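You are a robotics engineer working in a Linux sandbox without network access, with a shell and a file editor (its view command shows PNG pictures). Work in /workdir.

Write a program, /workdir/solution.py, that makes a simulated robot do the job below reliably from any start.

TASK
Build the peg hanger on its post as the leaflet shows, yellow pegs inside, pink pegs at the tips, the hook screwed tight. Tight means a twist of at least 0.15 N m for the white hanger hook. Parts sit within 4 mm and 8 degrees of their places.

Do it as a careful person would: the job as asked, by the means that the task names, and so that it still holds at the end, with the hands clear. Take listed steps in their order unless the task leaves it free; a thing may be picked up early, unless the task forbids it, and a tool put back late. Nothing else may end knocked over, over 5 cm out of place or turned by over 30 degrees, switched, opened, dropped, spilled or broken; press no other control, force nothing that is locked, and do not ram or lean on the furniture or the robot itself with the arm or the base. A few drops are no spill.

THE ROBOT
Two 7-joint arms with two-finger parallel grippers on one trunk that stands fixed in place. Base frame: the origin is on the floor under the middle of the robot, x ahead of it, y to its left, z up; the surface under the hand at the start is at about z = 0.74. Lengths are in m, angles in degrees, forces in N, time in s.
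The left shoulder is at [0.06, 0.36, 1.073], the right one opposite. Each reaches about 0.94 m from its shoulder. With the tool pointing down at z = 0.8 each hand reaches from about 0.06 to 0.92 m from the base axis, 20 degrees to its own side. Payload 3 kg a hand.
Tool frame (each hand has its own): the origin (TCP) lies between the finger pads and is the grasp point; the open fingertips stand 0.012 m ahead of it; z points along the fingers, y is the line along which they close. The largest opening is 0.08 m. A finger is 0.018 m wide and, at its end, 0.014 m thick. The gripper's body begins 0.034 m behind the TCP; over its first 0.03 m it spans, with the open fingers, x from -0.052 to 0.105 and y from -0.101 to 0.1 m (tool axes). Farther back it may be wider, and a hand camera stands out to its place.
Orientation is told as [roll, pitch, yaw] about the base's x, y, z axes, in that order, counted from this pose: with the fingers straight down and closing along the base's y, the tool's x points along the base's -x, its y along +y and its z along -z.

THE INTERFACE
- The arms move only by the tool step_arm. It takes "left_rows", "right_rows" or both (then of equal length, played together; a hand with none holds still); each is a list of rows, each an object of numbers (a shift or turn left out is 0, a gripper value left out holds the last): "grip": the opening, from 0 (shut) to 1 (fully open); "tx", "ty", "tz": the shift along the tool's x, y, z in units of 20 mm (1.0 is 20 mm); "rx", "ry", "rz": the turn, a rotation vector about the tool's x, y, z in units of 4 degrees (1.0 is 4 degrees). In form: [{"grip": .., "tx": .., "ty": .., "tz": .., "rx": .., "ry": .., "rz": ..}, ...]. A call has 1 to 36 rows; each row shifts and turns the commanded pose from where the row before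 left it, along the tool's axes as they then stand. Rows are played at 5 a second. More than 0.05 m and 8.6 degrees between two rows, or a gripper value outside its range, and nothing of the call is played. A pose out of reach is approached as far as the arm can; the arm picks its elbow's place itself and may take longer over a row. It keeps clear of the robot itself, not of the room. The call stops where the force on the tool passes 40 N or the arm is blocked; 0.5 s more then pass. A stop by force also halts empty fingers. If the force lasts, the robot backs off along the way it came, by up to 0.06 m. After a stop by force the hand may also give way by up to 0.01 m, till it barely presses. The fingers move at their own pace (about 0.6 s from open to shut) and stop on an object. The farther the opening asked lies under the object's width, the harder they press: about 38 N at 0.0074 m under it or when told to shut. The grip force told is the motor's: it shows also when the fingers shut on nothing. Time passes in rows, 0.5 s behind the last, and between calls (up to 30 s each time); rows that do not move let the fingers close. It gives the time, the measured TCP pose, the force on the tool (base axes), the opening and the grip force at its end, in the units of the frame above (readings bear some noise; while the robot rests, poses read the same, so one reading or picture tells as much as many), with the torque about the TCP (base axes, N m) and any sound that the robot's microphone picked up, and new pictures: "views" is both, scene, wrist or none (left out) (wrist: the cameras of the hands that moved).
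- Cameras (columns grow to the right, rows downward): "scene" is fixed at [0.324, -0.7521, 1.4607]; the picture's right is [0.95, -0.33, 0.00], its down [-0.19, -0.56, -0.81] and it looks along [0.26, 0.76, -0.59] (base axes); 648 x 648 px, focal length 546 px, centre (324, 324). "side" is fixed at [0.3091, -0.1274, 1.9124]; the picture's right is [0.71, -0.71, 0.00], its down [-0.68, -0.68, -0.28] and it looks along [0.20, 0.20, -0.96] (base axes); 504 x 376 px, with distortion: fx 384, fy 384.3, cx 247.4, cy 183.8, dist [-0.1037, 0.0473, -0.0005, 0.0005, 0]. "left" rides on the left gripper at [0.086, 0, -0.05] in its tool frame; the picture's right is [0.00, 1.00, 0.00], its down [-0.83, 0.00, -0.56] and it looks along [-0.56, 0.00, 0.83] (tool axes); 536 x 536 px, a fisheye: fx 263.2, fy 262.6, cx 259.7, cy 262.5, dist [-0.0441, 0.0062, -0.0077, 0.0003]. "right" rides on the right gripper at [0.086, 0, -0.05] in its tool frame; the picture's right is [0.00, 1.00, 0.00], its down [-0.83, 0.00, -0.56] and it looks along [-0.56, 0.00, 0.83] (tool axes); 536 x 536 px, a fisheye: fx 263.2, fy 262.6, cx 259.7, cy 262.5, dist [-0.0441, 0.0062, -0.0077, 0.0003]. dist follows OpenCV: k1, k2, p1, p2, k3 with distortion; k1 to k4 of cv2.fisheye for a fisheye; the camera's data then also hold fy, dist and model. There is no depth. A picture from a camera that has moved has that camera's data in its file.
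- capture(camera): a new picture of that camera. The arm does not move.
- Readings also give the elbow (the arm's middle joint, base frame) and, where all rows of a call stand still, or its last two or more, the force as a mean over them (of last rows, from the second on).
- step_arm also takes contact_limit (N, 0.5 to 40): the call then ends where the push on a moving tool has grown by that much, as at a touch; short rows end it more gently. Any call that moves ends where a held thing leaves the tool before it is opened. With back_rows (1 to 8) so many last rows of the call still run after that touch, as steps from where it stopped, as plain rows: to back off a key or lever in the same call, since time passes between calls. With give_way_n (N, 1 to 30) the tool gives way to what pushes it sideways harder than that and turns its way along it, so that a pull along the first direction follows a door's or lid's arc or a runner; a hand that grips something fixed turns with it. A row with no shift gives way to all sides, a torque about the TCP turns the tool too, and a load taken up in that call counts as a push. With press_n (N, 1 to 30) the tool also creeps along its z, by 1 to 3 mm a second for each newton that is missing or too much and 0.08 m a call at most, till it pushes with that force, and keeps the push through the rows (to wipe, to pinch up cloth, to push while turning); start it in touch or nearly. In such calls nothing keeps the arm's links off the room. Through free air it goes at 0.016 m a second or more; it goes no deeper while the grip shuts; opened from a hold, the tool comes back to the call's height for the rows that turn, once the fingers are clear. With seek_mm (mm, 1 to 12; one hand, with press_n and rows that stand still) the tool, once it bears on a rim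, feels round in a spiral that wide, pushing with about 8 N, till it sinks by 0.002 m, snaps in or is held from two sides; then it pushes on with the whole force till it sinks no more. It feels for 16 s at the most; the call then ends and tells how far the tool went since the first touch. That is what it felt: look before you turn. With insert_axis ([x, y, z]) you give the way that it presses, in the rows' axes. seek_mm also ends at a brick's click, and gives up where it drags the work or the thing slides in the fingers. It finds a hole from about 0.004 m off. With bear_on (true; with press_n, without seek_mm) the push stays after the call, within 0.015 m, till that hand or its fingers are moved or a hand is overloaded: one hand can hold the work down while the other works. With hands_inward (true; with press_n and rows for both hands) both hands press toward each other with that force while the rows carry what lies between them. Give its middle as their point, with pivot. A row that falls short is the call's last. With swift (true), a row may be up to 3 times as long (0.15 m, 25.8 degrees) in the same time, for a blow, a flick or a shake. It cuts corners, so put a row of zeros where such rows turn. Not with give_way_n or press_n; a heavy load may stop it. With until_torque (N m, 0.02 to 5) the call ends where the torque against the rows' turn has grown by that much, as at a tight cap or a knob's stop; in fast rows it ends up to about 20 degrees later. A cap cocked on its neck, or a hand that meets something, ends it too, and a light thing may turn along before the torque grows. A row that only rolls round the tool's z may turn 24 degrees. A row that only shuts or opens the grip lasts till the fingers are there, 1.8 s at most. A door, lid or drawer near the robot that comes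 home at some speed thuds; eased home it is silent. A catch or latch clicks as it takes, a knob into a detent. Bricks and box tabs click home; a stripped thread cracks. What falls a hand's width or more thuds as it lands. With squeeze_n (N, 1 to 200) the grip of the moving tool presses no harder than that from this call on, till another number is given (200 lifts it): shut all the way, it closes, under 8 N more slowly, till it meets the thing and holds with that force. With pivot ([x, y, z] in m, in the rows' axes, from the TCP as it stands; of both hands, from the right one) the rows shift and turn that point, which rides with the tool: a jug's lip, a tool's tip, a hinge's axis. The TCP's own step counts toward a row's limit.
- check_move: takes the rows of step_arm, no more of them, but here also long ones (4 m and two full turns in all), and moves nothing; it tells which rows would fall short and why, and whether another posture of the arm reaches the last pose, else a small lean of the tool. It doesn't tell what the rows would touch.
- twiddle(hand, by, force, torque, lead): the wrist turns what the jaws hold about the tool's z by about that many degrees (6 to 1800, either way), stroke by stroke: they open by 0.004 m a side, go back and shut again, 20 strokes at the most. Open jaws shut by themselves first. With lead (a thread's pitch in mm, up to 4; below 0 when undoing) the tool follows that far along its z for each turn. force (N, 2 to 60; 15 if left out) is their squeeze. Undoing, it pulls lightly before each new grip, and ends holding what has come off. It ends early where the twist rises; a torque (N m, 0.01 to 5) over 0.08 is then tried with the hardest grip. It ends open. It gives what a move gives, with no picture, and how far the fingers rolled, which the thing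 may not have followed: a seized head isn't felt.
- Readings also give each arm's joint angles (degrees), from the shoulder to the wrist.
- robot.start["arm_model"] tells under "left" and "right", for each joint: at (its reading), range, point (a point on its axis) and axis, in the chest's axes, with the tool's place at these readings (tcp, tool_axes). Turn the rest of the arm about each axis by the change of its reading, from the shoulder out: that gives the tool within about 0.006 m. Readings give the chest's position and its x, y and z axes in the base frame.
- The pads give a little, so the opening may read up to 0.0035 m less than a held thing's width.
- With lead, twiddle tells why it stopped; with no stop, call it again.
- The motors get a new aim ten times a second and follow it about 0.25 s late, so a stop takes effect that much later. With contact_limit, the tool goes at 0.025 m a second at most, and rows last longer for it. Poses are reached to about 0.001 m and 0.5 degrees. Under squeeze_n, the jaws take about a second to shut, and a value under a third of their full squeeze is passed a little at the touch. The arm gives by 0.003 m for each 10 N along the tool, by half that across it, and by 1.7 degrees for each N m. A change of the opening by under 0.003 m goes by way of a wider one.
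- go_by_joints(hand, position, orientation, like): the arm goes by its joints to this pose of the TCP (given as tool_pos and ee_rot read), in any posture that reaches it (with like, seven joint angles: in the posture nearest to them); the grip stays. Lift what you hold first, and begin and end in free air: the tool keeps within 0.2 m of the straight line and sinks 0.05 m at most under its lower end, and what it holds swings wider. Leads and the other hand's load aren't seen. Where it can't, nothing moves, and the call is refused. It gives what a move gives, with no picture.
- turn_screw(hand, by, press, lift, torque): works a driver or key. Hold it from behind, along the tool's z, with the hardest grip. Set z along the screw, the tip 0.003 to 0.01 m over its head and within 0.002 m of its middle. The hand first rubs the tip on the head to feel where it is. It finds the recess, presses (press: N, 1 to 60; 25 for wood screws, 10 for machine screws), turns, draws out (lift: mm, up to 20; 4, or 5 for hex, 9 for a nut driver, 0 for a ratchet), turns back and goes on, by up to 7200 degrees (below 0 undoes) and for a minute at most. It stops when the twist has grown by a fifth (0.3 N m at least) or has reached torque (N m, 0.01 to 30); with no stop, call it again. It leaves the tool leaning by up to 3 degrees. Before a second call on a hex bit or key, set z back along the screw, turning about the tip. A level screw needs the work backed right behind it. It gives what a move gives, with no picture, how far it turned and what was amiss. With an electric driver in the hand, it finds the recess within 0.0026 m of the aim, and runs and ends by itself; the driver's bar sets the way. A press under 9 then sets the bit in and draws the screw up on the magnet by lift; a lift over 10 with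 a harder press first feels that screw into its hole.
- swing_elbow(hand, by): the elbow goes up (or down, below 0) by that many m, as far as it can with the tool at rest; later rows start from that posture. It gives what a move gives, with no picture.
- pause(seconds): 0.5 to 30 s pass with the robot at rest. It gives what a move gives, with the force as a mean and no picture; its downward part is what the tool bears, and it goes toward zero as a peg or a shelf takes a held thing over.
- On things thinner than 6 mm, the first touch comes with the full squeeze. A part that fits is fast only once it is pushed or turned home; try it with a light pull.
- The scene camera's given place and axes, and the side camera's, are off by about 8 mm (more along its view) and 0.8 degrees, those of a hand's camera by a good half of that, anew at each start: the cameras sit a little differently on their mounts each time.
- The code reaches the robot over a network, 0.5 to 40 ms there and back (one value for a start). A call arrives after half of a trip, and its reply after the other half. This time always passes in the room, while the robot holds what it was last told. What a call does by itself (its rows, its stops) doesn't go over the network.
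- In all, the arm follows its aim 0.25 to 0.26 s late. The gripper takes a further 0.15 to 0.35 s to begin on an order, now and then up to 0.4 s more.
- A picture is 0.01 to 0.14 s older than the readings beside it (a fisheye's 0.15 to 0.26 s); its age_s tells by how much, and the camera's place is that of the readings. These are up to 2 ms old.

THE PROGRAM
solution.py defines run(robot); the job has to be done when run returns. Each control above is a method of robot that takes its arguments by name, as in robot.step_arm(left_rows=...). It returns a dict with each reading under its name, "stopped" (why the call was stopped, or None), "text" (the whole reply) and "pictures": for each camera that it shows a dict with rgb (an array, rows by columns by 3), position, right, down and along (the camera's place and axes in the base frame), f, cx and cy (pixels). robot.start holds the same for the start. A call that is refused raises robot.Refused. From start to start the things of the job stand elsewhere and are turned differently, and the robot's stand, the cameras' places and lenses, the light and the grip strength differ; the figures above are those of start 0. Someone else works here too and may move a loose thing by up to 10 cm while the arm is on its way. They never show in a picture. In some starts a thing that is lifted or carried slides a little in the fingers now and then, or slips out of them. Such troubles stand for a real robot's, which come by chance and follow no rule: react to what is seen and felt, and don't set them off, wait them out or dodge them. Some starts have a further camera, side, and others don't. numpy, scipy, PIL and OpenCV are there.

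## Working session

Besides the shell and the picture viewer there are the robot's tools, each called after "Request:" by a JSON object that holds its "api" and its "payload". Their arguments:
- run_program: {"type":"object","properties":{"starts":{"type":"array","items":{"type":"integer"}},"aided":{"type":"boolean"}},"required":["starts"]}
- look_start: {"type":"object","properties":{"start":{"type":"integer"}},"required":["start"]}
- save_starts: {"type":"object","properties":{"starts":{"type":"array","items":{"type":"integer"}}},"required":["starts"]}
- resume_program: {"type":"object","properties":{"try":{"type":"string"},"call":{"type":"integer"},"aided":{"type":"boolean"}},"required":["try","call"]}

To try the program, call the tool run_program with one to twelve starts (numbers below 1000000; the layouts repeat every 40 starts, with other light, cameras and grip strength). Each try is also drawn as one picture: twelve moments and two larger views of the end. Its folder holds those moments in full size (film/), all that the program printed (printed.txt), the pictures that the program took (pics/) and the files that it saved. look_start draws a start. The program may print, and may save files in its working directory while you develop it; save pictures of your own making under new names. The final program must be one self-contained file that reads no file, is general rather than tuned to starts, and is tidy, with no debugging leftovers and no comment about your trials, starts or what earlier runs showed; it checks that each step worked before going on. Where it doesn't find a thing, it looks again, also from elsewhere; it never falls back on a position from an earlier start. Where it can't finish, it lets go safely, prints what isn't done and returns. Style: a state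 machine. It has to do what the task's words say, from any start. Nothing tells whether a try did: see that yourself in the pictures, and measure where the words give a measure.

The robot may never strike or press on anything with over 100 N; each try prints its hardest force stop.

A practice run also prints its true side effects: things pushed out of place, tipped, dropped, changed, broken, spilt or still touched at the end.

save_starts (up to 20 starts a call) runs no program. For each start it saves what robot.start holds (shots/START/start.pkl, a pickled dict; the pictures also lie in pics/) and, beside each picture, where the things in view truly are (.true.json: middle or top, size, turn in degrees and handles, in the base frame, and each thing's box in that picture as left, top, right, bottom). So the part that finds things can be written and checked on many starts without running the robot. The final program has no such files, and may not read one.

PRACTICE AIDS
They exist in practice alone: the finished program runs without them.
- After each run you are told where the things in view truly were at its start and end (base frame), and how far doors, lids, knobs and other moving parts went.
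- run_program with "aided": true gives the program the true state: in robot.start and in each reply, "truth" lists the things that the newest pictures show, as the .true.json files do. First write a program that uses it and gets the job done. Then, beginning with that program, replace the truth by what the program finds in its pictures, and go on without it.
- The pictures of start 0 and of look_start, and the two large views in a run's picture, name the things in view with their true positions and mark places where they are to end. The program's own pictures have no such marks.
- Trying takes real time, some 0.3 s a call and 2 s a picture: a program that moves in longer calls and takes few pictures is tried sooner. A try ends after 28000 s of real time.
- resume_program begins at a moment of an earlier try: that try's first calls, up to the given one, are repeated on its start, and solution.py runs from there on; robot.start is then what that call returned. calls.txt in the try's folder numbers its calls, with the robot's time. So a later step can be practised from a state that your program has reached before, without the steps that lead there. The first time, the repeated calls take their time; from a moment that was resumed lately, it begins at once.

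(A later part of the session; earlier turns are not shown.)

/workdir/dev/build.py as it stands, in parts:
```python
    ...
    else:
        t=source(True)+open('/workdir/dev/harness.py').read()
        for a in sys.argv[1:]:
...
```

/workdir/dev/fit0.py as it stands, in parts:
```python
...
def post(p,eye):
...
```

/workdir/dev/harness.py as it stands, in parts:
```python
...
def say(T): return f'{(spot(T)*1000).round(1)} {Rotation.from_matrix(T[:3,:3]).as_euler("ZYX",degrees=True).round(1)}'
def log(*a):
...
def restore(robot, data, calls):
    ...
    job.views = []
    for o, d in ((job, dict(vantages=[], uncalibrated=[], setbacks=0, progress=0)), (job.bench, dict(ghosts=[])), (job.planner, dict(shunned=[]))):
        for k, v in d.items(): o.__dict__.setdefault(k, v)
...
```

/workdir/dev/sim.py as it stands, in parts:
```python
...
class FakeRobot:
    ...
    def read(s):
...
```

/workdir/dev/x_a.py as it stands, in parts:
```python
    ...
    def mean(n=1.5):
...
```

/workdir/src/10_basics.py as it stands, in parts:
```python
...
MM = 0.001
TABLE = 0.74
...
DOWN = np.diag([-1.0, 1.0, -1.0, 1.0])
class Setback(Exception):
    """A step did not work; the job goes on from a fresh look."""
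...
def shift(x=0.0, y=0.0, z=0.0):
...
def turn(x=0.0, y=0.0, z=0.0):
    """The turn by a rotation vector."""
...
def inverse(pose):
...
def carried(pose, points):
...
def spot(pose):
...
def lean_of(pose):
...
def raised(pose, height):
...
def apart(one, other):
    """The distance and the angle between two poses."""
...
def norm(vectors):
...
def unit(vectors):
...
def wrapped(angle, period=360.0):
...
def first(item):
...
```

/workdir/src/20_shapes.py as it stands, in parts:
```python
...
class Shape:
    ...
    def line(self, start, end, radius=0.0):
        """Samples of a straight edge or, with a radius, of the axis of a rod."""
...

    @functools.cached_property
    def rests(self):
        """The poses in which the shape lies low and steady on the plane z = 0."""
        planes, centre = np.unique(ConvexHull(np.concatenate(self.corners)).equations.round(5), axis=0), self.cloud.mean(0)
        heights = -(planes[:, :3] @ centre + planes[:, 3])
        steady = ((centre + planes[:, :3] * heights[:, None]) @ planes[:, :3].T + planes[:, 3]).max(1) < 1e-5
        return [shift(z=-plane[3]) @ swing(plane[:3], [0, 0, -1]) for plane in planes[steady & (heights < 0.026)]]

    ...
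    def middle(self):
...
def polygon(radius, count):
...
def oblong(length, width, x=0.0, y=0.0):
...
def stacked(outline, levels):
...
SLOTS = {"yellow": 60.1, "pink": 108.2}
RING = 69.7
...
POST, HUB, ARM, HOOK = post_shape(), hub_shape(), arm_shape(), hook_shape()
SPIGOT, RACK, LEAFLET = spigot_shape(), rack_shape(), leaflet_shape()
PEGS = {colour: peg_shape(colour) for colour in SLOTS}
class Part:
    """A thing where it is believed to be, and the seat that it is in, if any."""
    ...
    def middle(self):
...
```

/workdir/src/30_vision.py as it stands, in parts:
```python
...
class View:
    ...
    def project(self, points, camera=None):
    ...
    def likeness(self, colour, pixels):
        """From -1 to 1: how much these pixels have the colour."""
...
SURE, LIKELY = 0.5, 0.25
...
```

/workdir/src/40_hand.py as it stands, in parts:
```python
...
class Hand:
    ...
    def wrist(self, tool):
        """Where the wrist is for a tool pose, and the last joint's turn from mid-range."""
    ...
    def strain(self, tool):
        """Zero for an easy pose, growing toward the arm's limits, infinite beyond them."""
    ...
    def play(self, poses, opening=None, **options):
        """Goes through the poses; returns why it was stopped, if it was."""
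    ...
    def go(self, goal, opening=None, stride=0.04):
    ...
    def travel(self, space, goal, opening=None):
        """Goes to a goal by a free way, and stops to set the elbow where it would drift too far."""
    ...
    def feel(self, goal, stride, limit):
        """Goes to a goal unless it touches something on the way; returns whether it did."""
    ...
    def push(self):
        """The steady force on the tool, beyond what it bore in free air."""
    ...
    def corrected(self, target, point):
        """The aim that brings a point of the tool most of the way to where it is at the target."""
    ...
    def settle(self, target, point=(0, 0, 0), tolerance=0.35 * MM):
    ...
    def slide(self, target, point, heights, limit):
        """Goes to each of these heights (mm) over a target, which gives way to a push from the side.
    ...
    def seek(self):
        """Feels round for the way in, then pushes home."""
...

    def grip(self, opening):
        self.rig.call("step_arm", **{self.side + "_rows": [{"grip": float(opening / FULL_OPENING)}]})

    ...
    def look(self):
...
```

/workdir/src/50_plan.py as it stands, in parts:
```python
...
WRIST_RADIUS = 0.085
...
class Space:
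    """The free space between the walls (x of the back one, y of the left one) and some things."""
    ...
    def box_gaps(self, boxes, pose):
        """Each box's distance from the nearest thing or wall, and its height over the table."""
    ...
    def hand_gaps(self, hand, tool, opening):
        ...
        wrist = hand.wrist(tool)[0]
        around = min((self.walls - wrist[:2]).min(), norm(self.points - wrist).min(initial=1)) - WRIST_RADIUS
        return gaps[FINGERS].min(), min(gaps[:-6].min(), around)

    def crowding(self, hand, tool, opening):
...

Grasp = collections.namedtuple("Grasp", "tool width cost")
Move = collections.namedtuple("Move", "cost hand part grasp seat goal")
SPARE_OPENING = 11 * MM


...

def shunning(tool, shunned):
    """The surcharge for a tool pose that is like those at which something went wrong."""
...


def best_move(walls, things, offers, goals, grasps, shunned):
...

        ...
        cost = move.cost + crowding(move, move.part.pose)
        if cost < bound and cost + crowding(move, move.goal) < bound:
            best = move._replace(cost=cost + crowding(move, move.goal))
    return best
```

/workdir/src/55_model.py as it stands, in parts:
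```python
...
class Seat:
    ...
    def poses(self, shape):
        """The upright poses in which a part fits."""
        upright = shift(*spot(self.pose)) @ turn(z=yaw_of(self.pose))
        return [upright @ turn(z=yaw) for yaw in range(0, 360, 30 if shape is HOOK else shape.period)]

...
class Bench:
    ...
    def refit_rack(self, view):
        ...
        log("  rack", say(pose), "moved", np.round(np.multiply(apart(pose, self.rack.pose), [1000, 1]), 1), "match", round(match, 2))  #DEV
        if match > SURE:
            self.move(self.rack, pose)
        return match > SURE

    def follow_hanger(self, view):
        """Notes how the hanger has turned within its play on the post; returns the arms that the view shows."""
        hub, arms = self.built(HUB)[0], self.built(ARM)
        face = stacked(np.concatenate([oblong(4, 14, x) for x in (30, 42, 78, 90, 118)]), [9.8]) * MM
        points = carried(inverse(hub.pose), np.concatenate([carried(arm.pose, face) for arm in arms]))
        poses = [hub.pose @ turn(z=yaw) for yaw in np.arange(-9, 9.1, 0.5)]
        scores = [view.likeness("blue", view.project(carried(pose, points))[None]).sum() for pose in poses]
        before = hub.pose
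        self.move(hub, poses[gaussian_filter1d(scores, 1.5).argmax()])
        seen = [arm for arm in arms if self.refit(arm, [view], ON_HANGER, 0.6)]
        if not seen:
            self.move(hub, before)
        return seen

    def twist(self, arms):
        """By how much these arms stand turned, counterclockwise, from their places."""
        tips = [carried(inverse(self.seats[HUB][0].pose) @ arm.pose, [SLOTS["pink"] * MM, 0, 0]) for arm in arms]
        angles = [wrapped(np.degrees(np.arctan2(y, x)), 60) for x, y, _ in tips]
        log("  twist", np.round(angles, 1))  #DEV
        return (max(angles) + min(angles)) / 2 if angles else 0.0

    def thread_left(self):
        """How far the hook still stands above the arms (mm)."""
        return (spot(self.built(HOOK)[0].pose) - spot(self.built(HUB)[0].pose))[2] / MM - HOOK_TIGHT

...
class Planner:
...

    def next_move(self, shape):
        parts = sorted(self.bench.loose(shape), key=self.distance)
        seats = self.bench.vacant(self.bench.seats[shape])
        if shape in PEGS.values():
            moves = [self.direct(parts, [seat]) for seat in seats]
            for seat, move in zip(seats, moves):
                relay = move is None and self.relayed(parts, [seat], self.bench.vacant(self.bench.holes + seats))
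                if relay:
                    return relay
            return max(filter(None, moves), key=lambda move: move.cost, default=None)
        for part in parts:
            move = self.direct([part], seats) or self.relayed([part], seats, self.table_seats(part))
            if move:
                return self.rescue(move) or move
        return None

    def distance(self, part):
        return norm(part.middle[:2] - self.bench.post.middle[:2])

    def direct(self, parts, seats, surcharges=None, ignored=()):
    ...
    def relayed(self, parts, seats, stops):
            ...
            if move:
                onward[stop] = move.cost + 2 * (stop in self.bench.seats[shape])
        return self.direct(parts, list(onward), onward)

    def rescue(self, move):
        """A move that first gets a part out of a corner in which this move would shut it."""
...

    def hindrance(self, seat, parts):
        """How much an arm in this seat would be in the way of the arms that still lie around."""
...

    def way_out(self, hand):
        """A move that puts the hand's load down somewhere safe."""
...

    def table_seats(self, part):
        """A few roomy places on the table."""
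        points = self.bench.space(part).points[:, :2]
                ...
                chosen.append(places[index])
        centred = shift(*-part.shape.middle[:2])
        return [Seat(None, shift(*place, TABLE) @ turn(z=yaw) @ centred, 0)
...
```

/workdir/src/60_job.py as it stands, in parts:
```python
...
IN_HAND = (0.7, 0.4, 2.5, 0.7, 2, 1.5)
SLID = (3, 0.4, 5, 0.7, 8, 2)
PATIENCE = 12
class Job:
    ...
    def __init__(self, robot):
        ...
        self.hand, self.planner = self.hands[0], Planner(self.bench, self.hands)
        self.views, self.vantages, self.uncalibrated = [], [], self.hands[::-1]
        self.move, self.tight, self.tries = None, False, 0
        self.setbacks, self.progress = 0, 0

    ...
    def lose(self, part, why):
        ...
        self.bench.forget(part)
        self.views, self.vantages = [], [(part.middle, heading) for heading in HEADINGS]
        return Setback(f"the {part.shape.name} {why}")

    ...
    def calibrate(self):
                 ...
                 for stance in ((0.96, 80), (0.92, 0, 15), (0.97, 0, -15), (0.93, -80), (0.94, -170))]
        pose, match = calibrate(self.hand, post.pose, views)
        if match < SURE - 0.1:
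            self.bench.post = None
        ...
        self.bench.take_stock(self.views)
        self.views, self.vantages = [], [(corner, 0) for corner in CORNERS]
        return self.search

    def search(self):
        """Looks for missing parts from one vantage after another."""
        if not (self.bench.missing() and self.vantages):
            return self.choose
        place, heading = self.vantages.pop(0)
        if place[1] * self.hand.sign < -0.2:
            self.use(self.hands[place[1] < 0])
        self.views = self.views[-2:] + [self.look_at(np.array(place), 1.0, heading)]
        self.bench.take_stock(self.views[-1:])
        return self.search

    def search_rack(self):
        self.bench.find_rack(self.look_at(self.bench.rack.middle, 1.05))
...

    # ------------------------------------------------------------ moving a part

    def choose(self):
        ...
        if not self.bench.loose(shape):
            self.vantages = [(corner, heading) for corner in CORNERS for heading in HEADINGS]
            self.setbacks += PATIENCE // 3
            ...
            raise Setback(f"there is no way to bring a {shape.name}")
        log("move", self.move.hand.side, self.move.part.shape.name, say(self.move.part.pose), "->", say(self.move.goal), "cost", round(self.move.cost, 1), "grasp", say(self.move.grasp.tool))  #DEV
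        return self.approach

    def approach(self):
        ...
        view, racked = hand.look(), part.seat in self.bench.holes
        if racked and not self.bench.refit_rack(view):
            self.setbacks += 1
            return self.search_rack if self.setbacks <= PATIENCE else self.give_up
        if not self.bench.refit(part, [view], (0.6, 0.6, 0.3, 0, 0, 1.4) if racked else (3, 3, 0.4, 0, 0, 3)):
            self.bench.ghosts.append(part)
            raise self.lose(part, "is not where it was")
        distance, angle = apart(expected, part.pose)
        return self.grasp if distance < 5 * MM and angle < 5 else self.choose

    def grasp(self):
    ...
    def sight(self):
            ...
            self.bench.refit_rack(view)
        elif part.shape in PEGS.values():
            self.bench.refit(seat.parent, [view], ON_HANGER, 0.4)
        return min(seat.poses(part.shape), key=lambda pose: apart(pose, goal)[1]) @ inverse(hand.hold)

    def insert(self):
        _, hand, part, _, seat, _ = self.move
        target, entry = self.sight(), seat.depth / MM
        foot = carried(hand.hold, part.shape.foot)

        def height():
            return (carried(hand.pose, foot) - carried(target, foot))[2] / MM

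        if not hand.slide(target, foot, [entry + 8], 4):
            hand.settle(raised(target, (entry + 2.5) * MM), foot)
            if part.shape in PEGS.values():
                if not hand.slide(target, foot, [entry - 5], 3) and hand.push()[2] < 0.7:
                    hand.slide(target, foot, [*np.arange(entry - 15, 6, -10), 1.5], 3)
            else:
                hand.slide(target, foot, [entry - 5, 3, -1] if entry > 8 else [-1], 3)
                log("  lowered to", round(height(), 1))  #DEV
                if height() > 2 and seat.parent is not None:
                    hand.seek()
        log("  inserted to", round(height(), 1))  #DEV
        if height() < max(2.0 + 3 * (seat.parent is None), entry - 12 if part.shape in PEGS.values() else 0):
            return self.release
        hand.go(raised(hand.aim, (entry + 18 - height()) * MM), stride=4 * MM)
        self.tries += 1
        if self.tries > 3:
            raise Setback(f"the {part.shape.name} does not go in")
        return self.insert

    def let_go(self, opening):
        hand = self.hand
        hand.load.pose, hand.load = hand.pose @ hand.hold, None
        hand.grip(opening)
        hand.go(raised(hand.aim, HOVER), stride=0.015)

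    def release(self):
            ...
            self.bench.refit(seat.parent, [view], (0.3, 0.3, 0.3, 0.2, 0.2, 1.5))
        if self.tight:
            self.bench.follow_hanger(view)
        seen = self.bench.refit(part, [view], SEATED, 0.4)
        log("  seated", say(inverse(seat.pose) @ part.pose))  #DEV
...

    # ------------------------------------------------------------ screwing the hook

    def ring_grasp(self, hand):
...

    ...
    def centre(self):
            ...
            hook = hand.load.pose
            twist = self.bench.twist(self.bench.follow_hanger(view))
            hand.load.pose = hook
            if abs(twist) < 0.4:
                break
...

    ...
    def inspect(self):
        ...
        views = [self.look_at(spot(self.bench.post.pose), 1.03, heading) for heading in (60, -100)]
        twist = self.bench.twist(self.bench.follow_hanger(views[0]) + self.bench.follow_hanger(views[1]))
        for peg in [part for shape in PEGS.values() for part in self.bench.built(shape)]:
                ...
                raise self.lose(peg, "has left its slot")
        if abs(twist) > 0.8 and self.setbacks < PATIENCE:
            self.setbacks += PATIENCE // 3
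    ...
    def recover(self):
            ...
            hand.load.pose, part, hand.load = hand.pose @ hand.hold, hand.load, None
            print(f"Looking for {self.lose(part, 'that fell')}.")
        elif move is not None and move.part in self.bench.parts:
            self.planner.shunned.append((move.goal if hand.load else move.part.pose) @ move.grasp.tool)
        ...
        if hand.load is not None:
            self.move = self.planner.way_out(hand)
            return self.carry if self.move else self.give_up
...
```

View /workdir/dev/a.png

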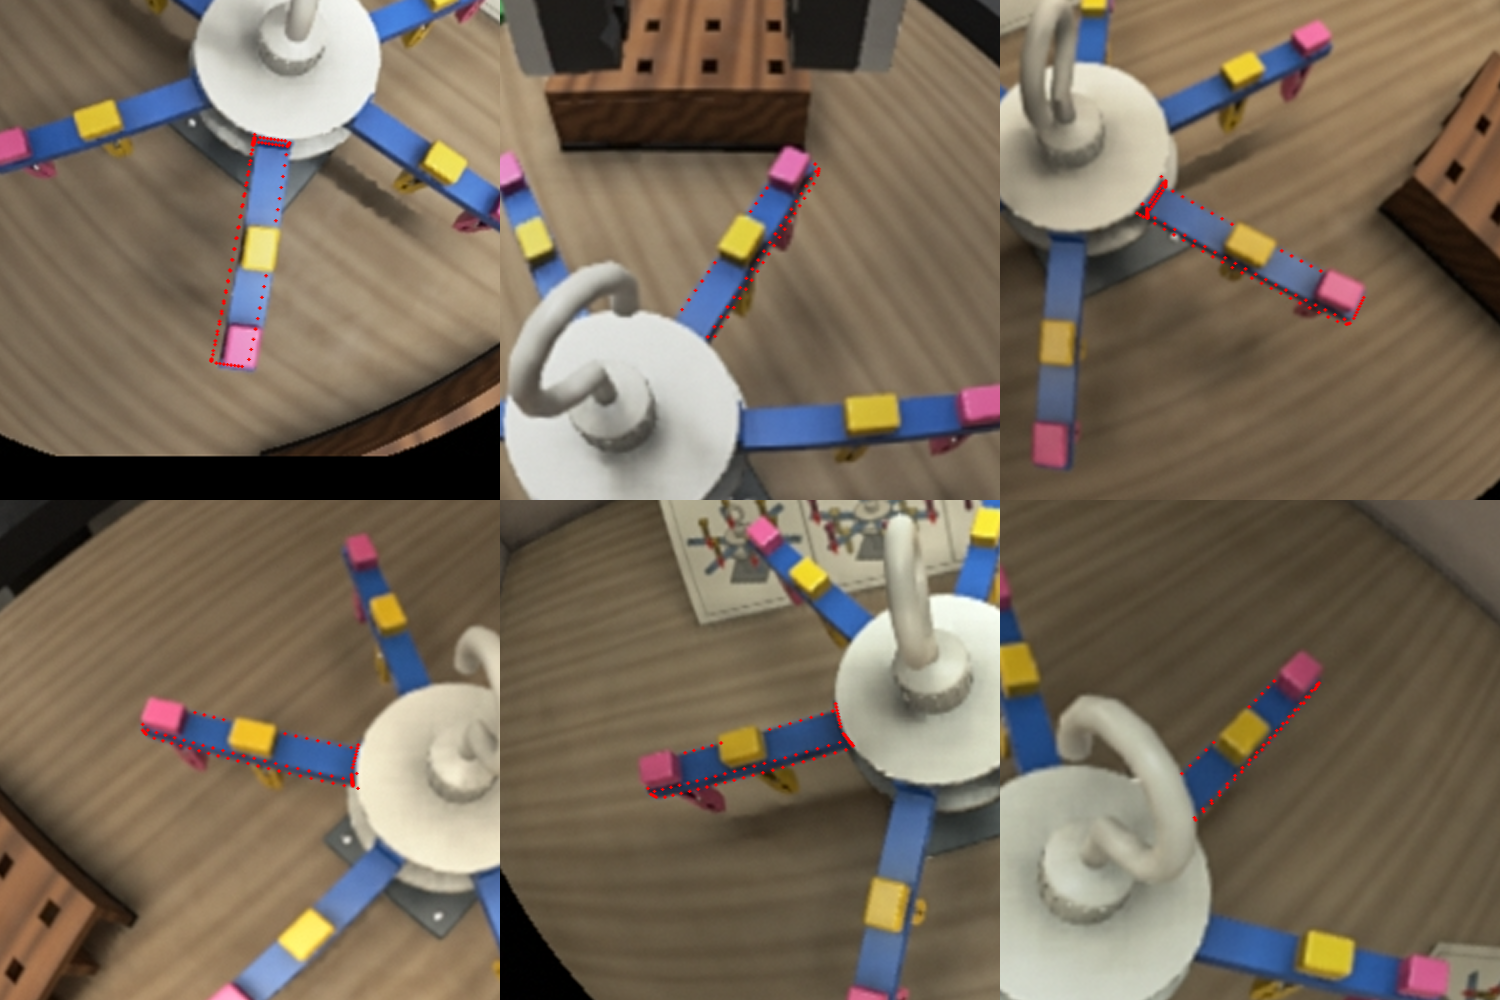

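```bash
cd /workdir; cat > dev/ed.py <<'E'
def sub(f,a,b):
    f='/workdir/src/'+f if '/' not in f else f
    t=open(f).read(); assert t.count(a)==1,(f,a,t.count(a)); open(f,'w').write(t.replace(a,b))
def cut(f,a,b,new):
    f='/workdir/src/'+f if '/' not in f else f
    t=open(f).read(); i=t.index(a); j=t.index(b,i) if b else len(t); open(f,'w').write(t[:i]+new+t[j:])
E
cd dev; python - <<'E'
from ed import *
cut('20_shapes.py','        planes, centre = np.unique','        heights = -(','''        planes = np.unique(ConvexHull(np.concatenate(self.corners)).equations.round(5), axis=0)
        centre = np.average([corners.mean(0) for corners in self.corners], 0,
                            [ConvexHull(corners).volume for corners in self.corners])
''')
sub('20_shapes.py','heights < 0.026','heights < 0.02')

f='50_plan.py'
sub(f,'''        around = min((self.walls - wrist[:2]).min(), norm(self.points - wrist).min(initial=1)) - WRIST_RADIUS
''','''        around = min(*self.walls - wrist[:2], wrist[2] - TABLE, norm(self.points - wrist).min(initial=1)) - WRIST_RADIUS
''')
sub(f,'''Grasp = collections.namedtuple("Grasp", "tool width cost")
''','''Grasp = collections.namedtuple("Grasp", "tool width cost drop", defaults=[0.0])
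''')
cut(f,'@functools.cache\ndef grasps_of','def shunning(','''def lying_peg_grasp(heading, tilt):
    """A slanting grasp of a peg's head that keeps the fingers off the table; the peg is let go a little high."""
    width, half = (20.2, 7) if heading % 180 else (14, 10.1)
    sine, cosine, drop = abs(np.sin(np.radians(tilt))), np.cos(np.radians(tilt)), 6
    tips = shift(np.sign(tilt) * (1.5 - half + 9.5 * cosine) * MM, 0, (1.3 - drop + 9.5 * sine) * MM)
    tool = turn(z=heading) @ tips @ DOWN @ turn(y=tilt) @ shift(z=-12 * MM)
    return Grasp(tool, width * MM, 6 + abs(abs(tilt) - 45) / 10, drop * MM)


def rolled_arm_grasp(roll, x, heading, tilt):
    """A slanting grasp of an arm that lies on its side or its back, to stand it on end."""
    width, half = (9.8, 8) if roll % 180 else (16, 4.9)
    grasp = from_above(x, 1.5 - half + tip_depth(tilt), heading, tilt, width, 2)
    return grasp._replace(tool=shift(z=4.9 * MM) @ turn(x=roll) @ grasp.tool)


@functools.cache
def grasps_of(shape):
    tilts = (0, 10, -10, 20, -20, 30, -30, 40, -40)
    if shape is HUB:
        tabs = [from_above(36, 20 + tip_depth(tilt), heading, tilt, 6, 3) for heading in (0, 180) for tilt in tilts]
        return ([from_above(0, 36.5 + tip_depth(tilt), heading, tilt, 11.4)
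                 for heading in range(0, 360, 20) for tilt in tilts]
                + [grasp._replace(tool=turn(z=yaw) @ grasp.tool) for grasp in tabs for yaw in range(0, 360, 60)])
    if shape is ARM:
        bar = [from_above(x, 1.5 + tip_depth(tilt), heading, tilt, 16, (x - 25) / 50 + 0.5 * (heading == 0))
               for x in (25, 45, 70, 95, 112) for heading in (0, 180) for tilt in tilts]
        socket = [from_above(0.1, 11.3 + tip_depth(tilt), heading, tilt, 21, 1.5)
                  for heading in (90, 270) for tilt in tilts]
        return bar + socket + [rolled_arm_grasp(roll, 88, heading, sign * tilt) for roll in (90, 180, 270)
                               for heading, sign in ((0, 1), (180, -1)) for tilt in (15, 25, 40)]
    if shape is HOOK:
        flat = [from_above(0, RING, heading, tilt, 8.7) for heading in (0, 180) for tilt in tilts]
        return ([grasp._replace(tool=grasp.tool @ shift(z=-21.5 * MM)) for grasp in flat]
                + [from_above(0, RING + 2, heading, tilt, 50.1, 3) for heading in (90, 270) for tilt in tilts])
    headings = 0, 90, 180, 270
    return ([from_above(0, 1.3 + tip_depth(tilt), heading, tilt, *((20.2, 0.7) if heading % 180 else (14, 0)))
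             for heading in headings for tilt in (*tilts[:7], 5, -5, 15, -15)]
            + [lying_peg_grasp(heading, sign * tilt)
               for heading in headings for sign in (1, -1) for tilt in (40, 50, 60, 70, 80)])


def presses_on(part):
    """Tool poses in which the shut fingertips hover just over the top of a part, the best first."""
    points, way = part.points(), part.pose[:3, np.ptp(part.shape.cloud, axis=0).argmax()]
    tools = []
    for tilt, share in itertools.product((0, 15, -15, 30, -30, 42), (0, 0.2, -0.2, 0.4, -0.4)):
        place = part.middle + share * np.ptp(points @ way) * way
        place[2] = points[norm((points - place)[:, :2]) < 0.017, 2].max(initial=place[2]) + 3 * MM
        tips = DOWN @ turn(y=tilt) @ shift(9 * MM * np.sign(tilt), 0, -12 * MM)
        tools += [shift(*place) @ turn(z=heading) @ tips for heading in range(0, 360, 20)]
    return tools


''')
sub(f,'''        if cost < bound and cost + crowding(move, move.goal) < bound:
            best = move._replace(cost=cost + crowding(move, move.goal))
''','''        if cost < bound:
            cost += crowding(move, raised(move.goal, move.grasp.drop))
            best = move._replace(cost=cost) if cost < bound else best
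''')
sub(f,'''SPARE_OPENING = 11 * MM
''','''Drag = collections.namedtuple("Drag", "hand part tool step")
SPARE_OPENING = 11 * MM
''')

f='55_model.py'
sub(f,'''        """The upright poses in which a part fits."""
''','''        """The poses in which a part fits."""
        if self.parent is None:
            return [self.place]
''')
cut(f,'    def follow_hanger(self, view):','    def thread_left(','''    def follow_hanger(self, view):
        """Notes how the hanger has turned in its play; returns by how much its tips stand turned counterclockwise."""
        hub, arms = self.built(HUB)[0], self.built(ARM)
        face = stacked(np.concatenate([oblong(4, 14, x) for x in (30, 42, 78, 90, 118)]), [9.8]) * MM
        points = carried(inverse(hub.pose), np.concatenate([carried(arm.pose, face) for arm in arms]))
        poses = [hub.pose @ turn(z=yaw) for yaw in np.arange(-9, 9.1, 0.5)]
        scores = [view.likeness("blue", view.project(carried(pose, points))[None]).sum() for pose in poses]
        before, tips = hub.pose, []
        self.move(hub, poses[gaussian_filter1d(scores, 1.5).argmax()])
        for arm in arms:
            pegs = [peg for peg in self.built(PEGS["pink"]) if peg.seat.parent is arm]
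            if pegs and self.refit(pegs[0], [view], (2, 2, 0.5, 0.5, 0.5, 2), 0.6):
                tips.append(spot(pegs[0].pose))
            elif not pegs and self.refit(arm, [view], ON_HANGER, 0.6):
                tips.append(carried(arm.pose, [SLOTS["pink"] * MM, 0, 0]))
        if not tips:
            self.move(hub, before)
            return 0.0
        x, y, _ = carried(inverse(self.seats[HUB][0].pose), tips).T
        log("  twist", np.round(wrapped(np.degrees(np.arctan2(y, x)), 60), 1))  #DEV
        return wrapped(np.degrees(np.arctan2(y, x)), 60).mean()

''')
cut(f,'    def next_move(self, shape):','    def distance(','''    def next_move(self, shape):
        """Parts that lie about go first, the nearest first; of the pegs' slots, the hardest to reach."""
        parts = sorted(self.bench.loose(shape), key=self.distance)
        seats = self.bench.vacant(self.bench.seats[shape])
        strays = [part for part in parts if part.seat is None]
        for part in strays:
            move = self.direct([part], seats) or self.relayed([part], seats, self.stops(part))
            if move:
                return self.rescue(move) or move
        if strays:
            return None
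        moves = [self.direct(parts, [seat]) for seat in seats]
        for seat, move in zip(seats, moves):
            relay = move is None and self.relayed(parts, [seat], self.bench.vacant(self.bench.holes + seats))
            if relay:
                return relay
        return max(filter(None, moves), key=first, default=None)

''')
cut(f,'    def rescue(self, move):','    def hindrance(','''    def graspable(self, shape, pose, space):
        return any(space.crowding(hand, pose @ grasp.tool, grasp.width + SPARE_OPENING) < 1.5
                   for grasp in grasps_of(shape) for hand in self.hands if hand.strain(pose @ grasp.tool) < 1.5)

    def rescue(self, move):
        """A move that first gets a part out of a corner in which this move would shut it."""
        placed = Part(move.part.shape, move.goal)
        for part in self.bench.parts:
            if part.seat is None and part is not move.part and self.distance(part) < 0.3 and move.seat.parent:
                space = Space(self.bench.walls, self.bench.things(part, move.part) + [placed])
                if not self.graspable(part.shape, part.pose, space):
                    stops = self.stops(part)
                    rescue = self.direct([part], stops, dict.fromkeys(stops, 0.0))
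                    if rescue:
                        return rescue
        return None

    def drag(self, part):
        """A way to pull a part that cannot be gripped toward the open, with the shut fingers on its top."""
        space, boxes = self.bench.space(part), part.shape.boxes()
        opening = np.array([spot(seat.pose)[:2] for seat in self.table_seats(part)] or [[0.45, 0.1]])
        least = min(3 * MM, space.box_gaps(boxes, part.pose)[0].min() - MM)
        steps = []
        for way, length in itertools.product(polygon(1, 16), (0.04, 0.07, 0.1)):
            sweep = [shift(*way * along) @ part.pose for along in np.arange(0.01, length + MM, 0.01)]
            end = carried(sweep[-1], part.shape.middle)[:2]
            if (end > (0.39, -0.3)).all() and all(space.box_gaps(boxes, pose)[0].min() >= least for pose in sweep):
                freed = self.graspable(part.shape, shift(*way * length * 0.8) @ part.pose, space)
                steps.append((norm(opening - end).min() + (2 * length - 1) * freed, way * length))
        grips = [(hand, tool) for tool in presses_on(part) for hand in self.hands
                 if hand.strain(tool) < np.inf and space.crowding(hand, tool, 0.0) < np.inf
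                 and not shunning(tool, self.shunned)]
        for _, step in sorted(steps, key=first):
            for hand, tool in grips:
                if all(space.crowding(hand, shift(*step * share) @ tool, 0.0) < np.inf for share in np.linspace(1, 0, 6)):
                    return Drag(hand, part, tool, step)
        return None

    def tow(self):
        """A move that pulls the rack, by one of its pegs, out from under the hanger's tips."""
        rack = self.bench.rack
        axis = carried(inverse(rack.pose), spot(self.bench.post.pose))
        away = (np.clip(axis, RACK.cloud.min(0), RACK.cloud.max(0)) - axis) @ rack.pose[:3, :3].T * [1, 1, 0]
        if norm(away) > 0.162:
            return None
        moves = []
        for peg in (part for part in self.bench.parts if part.seat in self.bench.holes):
            offset = peg.middle - rack.middle
            price = 40 * abs(np.cross(unit(away), offset)[2]) - 10 * unit(away) @ offset
            moves.append(best_move(self.bench.walls, self.bench.things(), [(price, hand, peg) for hand in self.hands],
                                   [(0.0, None, peg.pose)], grasps_of(peg.shape)[:48], self.shunned))
        move = min(filter(None, moves), key=first, default=None)
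        return move and move._replace(goal=shift(*unit(away) * min(0.038, 0.185 - norm(away))) @ move.goal)

''')
cut(f,'    def way_out(self, hand):','    def table_seats(','''    def way_out(self, hand, drop):
        """A move that puts the hand's load down somewhere safe."""
        part, grasp = hand.load, Grasp(inverse(hand.hold), hand.width, 0.0, drop)
        space, moves = self.bench.space(part), []
        for stop in self.stops(part):
            for goal in stop.poses(part.shape):
                tool = raised(goal, drop) @ grasp.tool
                cost = space.crowding(hand, tool, hand.width + SPARE_OPENING) + 5 * norm(spot(tool) - spot(hand.pose))
                moves.append(Move(cost + hand.strain(tool) + shunning(tool, self.shunned), hand, part, grasp, stop, goal))
        return min((move for move in moves if move.cost < np.inf), key=first, default=None)

    def stops(self, part):
        """Where a part can wait: a peg in the rack or in an outer slot, anything else on the table."""
        if part.shape in PEGS.values():
            return self.bench.vacant(self.bench.holes + self.bench.seats[PEGS["pink"]])
        return self.table_seats(part)

''')
cut(f,'        centred = shift(*-part.shape.middle[:2])',None,'''        rest = shift(*-part.shape.middle[:2])
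        if part.shape is ARM and lean_of(part.pose) > 50 and abs(part.pose[2, 0]) < 0.7:
            rest = shift(z=10.4 * MM) @ turn(y=-90)
        return [Seat(None, shift(*place, TABLE) @ turn(z=yaw) @ rest, 0)
                for place in chosen for yaw in range(0, 360, 30 if part.shape is ARM else 60)]
''')
sub(f,'''        """A few roomy places on the table."""''','''        """A few roomy places on the table. An arm that has rolled over is stood on end there."""''')
sub(f,'''onward[stop] = move.cost + 2 * (stop in self.bench.seats[shape])''','''onward[stop] = move.cost + 2 * (stop.parent not in (None, self.bench.rack))''')

f='60_job.py'
sub(f,'''        pose, match = calibrate(self.hand, post.pose, views)
''','''        pose, match = calibrate(self.hand, post.pose, views + [view for view in self.views if view.hand is self.hand])
''')
sub(f,'''        self.views, self.vantages = [], [(corner, 0) for corner in CORNERS]
''','''        self.places = list(CORNERS)
''')
cut(f,'    def search(self):','    def search_rack(','''    def search(self):
        """Looks for missing parts around one place after another."""
        if not (self.bench.missing() and self.places):
            return self.choose
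        place = np.array(self.places.pop(0))
        if place[1] * self.hand.sign < -0.2:
            self.use(self.hands[int(place[1] < 0)])
        views = [self.look_at(place, 1.0, heading) for heading in HEADINGS]
        self.bench.take_stock(views, place)
        return self.search

''')
sub(f,'''        self.views, self.vantages = [], [(part.middle, heading) for heading in HEADINGS]
''','''        self.places = [part.middle[:2]] + sorted(CORNERS, key=lambda corner: norm(corner - part.middle[:2]))[:3]
''')
sub(f,'self.views, self.vantages, self.uncalibrated','self.views, self.places, self.uncalibrated')
sub(f,'self.move, self.tight, self.tries = None, False, 0','self.move, self.tight, self.towed, self.tries = None, False, False, 0')
cut(f,'            self.vantages = [(corner, heading)','        log("move"','''            self.places = [np.add(corner, 0.01 * self.setbacks - 0.03) for corner in CORNERS]
            self.setbacks += PATIENCE // 2
            raise Setback(f"no {shape.name} is in sight")
        if shape in PEGS.values() and self.bench.rack is not None and not self.towed:
            self.move = self.planner.tow()
        self.move = self.move or self.planner.next_move(shape)
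        if self.move is None:
            return self.drag
''')
sub(f,'''        if racked and not self.bench.refit_rack(view):
            self.setbacks += 1
            return self.search_rack if self.setbacks <= PATIENCE else self.give_up
        if not self.bench.refit(part, [view], (0.6, 0.6, 0.3, 0, 0, 1.4) if racked else (3, 3, 0.4, 0, 0, 3)):
''','''        rack_gone = racked and not self.bench.refit_rack(view)
        if not self.bench.refit(part, [view], IN_RACK if racked else LYING):
            if rack_gone and not self.bench.find_rack(self.look_at(self.bench.rack.middle, 1.05)):
                raise Setback("the rack is not where it was")
            if apart(expected, part.pose)[0] > 5 * MM:
                return self.choose
''')
sub(f,'''        return self.grasp if distance < 5 * MM and angle < 5 else self.choose
''','''        if distance > 5 * MM or angle > 5:
            return self.choose
        return self.tow if self.move.seat is None else self.grasp
''')
cut(f,'    def search_rack(','    # ------------------------------------------------------------ moving a part','')
sub(f,'SLID = (','IN_RACK = (0.6, 0.6, 0.3, 0, 0, 1.4)\nLYING = (3, 3, 0.4, 0, 0, 3)\nOFFSETS = (0, 0, 1.2, -1.2, 2.4, -2.4)\nSLID = (')
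sub(f,'''        elif part.shape in PEGS.values():
            self.bench.refit(seat.parent, [view], ON_HANGER, 0.4)
''','''        elif part.shape in PEGS.values() and not self.bench.refit(seat.parent, [view], ON_HANGER):
            self.bench.follow_hanger(view)
''')
cut(f,'    def insert(self):','    def let_go(','''    def insert(self):
        """Lowers the load into its seat. After a miss it rises and aims anew, later a little to either side."""
        _, hand, part, grasp, seat, _ = self.move
        target, entry = self.sight(), seat.depth / MM
        target = shift(*unit(np.cross(target[:3, 1], [0, 0, 1])) * OFFSETS[self.tries] * MM) @ target
        foot, enough = carried(hand.hold, part.shape.foot), 5 if seat.parent is None else 2

        def height():
            return (carried(hand.pose, foot) - carried(target, foot))[2] / MM

        if not hand.slide(target, foot, [entry + 8], 4):
            hand.settle(raised(target, (entry + 2.5) * MM), foot)
            if part.shape in PEGS.values():
                enough = entry - 12
                if not hand.slide(target, foot, [entry - 5], 3) and hand.push()[2] < 0.7:
                    hand.slide(target, foot, [*np.arange(entry - 15, 10, -10), 1.5 + grasp.drop / MM], 3)
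            else:
                hand.slide(target, foot, [entry - 5, 3, -1] if entry > 8 else [-1], 3)
                log("  lowered to", round(height(), 1))  #DEV
                if height() > enough and seat.parent is not None:
                    hand.seek()
        log("  inserted to", round(height(), 1))  #DEV
        if height() < enough:
            return self.release
        hand.go(raised(hand.aim, (entry + 18 - height()) * MM), stride=4 * MM)
        self.tries += 1
        if self.tries == len(OFFSETS):
            raise Setback(f"the {part.shape.name} does not go in")
        return self.insert

''')
sub(f,'''        if self.tight:
            self.bench.follow_hanger(view)
''','''        if seat.parent in self.bench.built(ARM):
            self.bench.follow_hanger(view)
''')
sub(f,'''    # ------------------------------------------------------------ screwing the hook
''','''    # ------------------------------------------------------------ making room

    def drag(self):
        """Pulls a part that cannot be gripped along the table, then looks where it has got to."""
        shape = self.bench.next_shape()
        drags = (self.planner.drag(part) for part in self.bench.loose(shape) if part.seat is None)
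        drag = next(filter(None, drags), None)
        self.setbacks += 1
        if drag is None or self.setbacks > PATIENCE:
            print(f"There is no way to bring a {shape.name}.")
            return self.give_up
        hand, part, tool, step = drag
        log("drag", hand.side, say(part.pose), "tool", say(tool), step.round(3))  #DEV
        self.use(hand)
        self.planner.shunned.append(tool)
        self.travel(raised(tool, HOVER), 0.0)
        expected = part.pose
        if not self.bench.refit(part, [hand.look()], LYING, 0.4):
            raise self.lose(part, "is not where it was")
        tool = shift(*(part.middle - carried(expected, shape.middle))[:2]) @ tool
        if hand.feel(hand.corrected(raised(tool, 3 * MM), (0, 0, 0)), 5 * MM, 4):
            raise Setback(f"the fingers touched something beside the {shape.name}")
        hand.feel(raised(hand.aim, -8 * MM), MM, 3)
        hand.rub(step)
        log("  dragged", say(hand.pose), hand.force - hand.tare)  #DEV
        hand.go(raised(hand.aim, HOVER), stride=0.015)
        part.pose = shift(*step) @ part.pose
        self.lose(part, "was dragged")
        return self.search

    def tow(self):
        """Pulls the rack away from the post, with one of its pegs for a handle."""
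        _, hand, part, grasp, _, goal = self.move
        step, before = spot(goal) - spot(part.pose), spot(part.pose)
        self.take(part, grasp)
        self.towed = True
        hand.feel(shift(*step[:2]) @ hand.aim, 2.5 * MM, 15)
        log("  towed", say(hand.pose), hand.force - hand.tare)  #DEV
        hand.go(shift(*-MM * unit(step[:2])) @ hand.pose)
        step = spot(hand.pose @ hand.hold) - before
        self.let_go(grasp.width + SPARE_OPENING)
        self.bench.move(self.bench.rack, shift(*step[:2]) @ self.bench.rack.pose)
        part.pose = part.seat.pose
        self.bench.find_rack(self.look_at(self.bench.rack.middle, 1.0))
        return self.choose

    # ------------------------------------------------------------ screwing the hook
''')
sub(f,'twist = self.bench.twist(self.bench.follow_hanger(view))','twist = self.bench.follow_hanger(view)')
sub(f,'''            if abs(twist) < 0.4:''','''            if abs(twist) < 0.3:''')
sub(f,'twist = self.bench.twist(self.bench.follow_hanger(views[0]) + self.bench.follow_hanger(views[1]))','twist = np.mean([self.bench.follow_hanger(view) for view in views])')
sub(f,'if abs(twist) > 0.8 and','if abs(twist) > 0.6 and')
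sub(f,'''            print(f"Looking for {self.lose(part, 'that fell')}.")
''','''            self.lose(part, "fell")
            hand.grip(0.03)
''')
sub(f,'self.move = self.planner.way_out(hand)','self.move = self.planner.way_out(hand, move.grasp.drop if move else 0.0)')
sub('55_model.py','''        if match > SURE:
            self.move(self.rack, pose)


''','''        if match > SURE:
            self.move(self.rack, pose)
        return match > SURE


''')
sub('55_model.py','''        if match > SURE:
            self.move(self.rack, pose)
        return match > SURE

    def follow''','''        if match > 0.4:
            self.move(self.rack, pose)
        return match > 0.4

    def follow''')
sub('40_hand.py','''    def grip(self, opening):''','''    def rub(self, step):
        """Moves along the table while the fingertips press down."""
        down = (self.aim[:3, :3].T @ [0, 0, -1]).tolist()
        way = self.line(self.aim, shift(*step) @ self.aim, 4 * MM)
        self.play([self.aim] * 3 + way, press_n=4, insert_axis=down)
        self.aim = self.pose

    def grip(self, opening):''')
sub('/workdir/dev/harness.py','dict(vantages=[],','dict(places=[], towed=False,')
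E
cat > t16.py <<'E'
from lib import *
for s in (ARM,HUB,HOOK,PEGS['pink']): print(s.name,[say(P) for P in s.rests])
sp=Space(np.array([9,9.]),[]);h=types.SimpleNamespace(wrist=lambda T:(spot(T)-.21*T[:3,2],0))
for sh in (PEGS['pink'],ARM):
  for R in sh.rests[:2] if sh is not ARM else sh.rests+[shift(z=.0104)@turn(y=-90)]:
    P=shift(.5,0,TABLE)@R;o=[]
    for i,g in enumerate(grasps_of(sh)):
        T=P@g.tool;f,b=sp.hand_gaps(h,T,g.width+SPARE_OPENING)
        if f>.0005 and b>.003: o.append((i,round(lean_of(T@DOWN)),'up' if T[2,0]>0 else 'dn',round(f*1e3,1)))
    print(say(R),len(o),o[:14])
E
python t16.py
```

```text
arm ['[0. 0. 8.] [ 0.  0. 90.]', '[0. 0. 0.] [0. 0. 0.]', '[0. 0. 8.] [  0.   0. -90.]', '[ 0.   0.  20.9] [180.    5.2 180. ]']
hub ['[0. 0. 0.] [0. 0. 0.]']
hook ['[0. 0. 0.] [0. 0. 0.]']
pink peg ['[ 0.  0. 10.] [ -0.  -85.1   0. ]', '[0. 0. 7.] [ 0.   0.  87.3]', '[0. 0. 7.] [  0.    0.  -87.3]', '[ 0.  0. 10.] [ 0.  85.1  0. ]']
[ 0.  0. 10.] [ -0.  -85.1   0. ] 8 [(46, 25, 'dn', np.float64(2.1)), (47, 15, 'dn', np.float64(2.3)), (48, 5, 'dn', np.float64(2.6)), (69, 45, 'up', np.float64(1.4)), (70, 35, 'up', np.float64(1.7)), (71, 25, 'up', np.float64(2.1)), (72, 15, 'up', np.float64(2.3)), (73, 5, 'up', np.float64(2.6))]
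[0. 0. 7.] [ 0.   0.  87.3] 7 [(57, 17, 'dn', np.float64(1.8)), (58, 7, 'dn', np.float64(2.0)), (79, 47, 'up', np.float64(1.1)), (80, 37, 'up', np.float64(1.3)), (81, 27, 'up', np.float64(1.6)), (82, 17, 'up', np.float64(1.8)), (83, 7, 'up', np.float64(2.0))]
[0. 0. 8.] [ 0.  0. 90.] 5 [(120, 15, 'up', np.float64(1.2)), (121, 25, 'up', np.float64(1.1)), (122, 40, 'up', np.float64(0.9)), (123, 15, 'dn', np.float64(1.2)), (124, 25, 'dn', np.float64(1.1))]
[0. 0. 0.] [0. 0. 0.] 86 [(0, 0, 'dn', np.float64(1.5)), (1, 10, 'up', np.float64(1.3)), (2, 10, 'dn', np.float64(1.3)), (3, 20, 'up', np.float64(1.2)), (4, 20, 'dn', np.float64(1.2)), (5, 30, 'up', np.float64(1.0)), (7, 40, 'up', np.float64(0.9)), (9, 0, 'dn', np.float64(1.5)), (10, 10, 'up', np.float64(1.3)), (11, 10, 'dn', np.float64(1.3)), (12, 20, 'up', np.float64(1.2)), (13, 20, 'dn', np.float64(1.2)), (14, 30, 'up', np.float64(1.0)), (16, 40, 'up', np.float64(0.9))]
[0. 0. 8.] [  0.   0. -90.] 5 [(108, 15, 'up', np.float64(1.2)), (109, 25, 'up', np.float64(1.1)), (110, 40, 'up', np.float64(0.9)), (111, 15, 'dn', np.float64(1.2)), (112, 25, 'dn', np.float64(1.1))]
[ 0.   0.  20.9] [180.    5.2 180. ] 4 [(114, 20, 'up', np.float64(3.7)), (115, 30, 'up', np.float64(3.8)), (116, 45, 'up', np.float64(3.9)), (117, 20, 'dn', np.float64(3.7))]
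[ 0.   0.  10.4] [  0. -90.   0.] 45 [(15, 60, 'up', np.float64(20.3)), (17, 50, 'up', np.float64(19.6)), (29, 80, 'up', np.float64(30.0)), (31, 70, 'up', np.float64(30.0)), (33, 60, 'up', np.float64(30.0)), (35, 50, 'up', np.float64(30.0)), (41, 60, 'dn', np.float64(30.0)), (43, 50, 'dn', np.float64(30.0)), (47, 80, 'up', np.float64(30.0)), (49, 70, 'up', np.float64(30.0)), (51, 60, 'up', np.float64(30.0)), (53, 50, 'up', np.float64(30.0)), (57, 70, 'dn', np.float64(30.0)), (59, 60, 'dn', np.float64(30.0))]<sys>:0: UserWarning: Gimbal lock detected. Setting third angle to zero since it is not possible to uniquely determine all angles.
```

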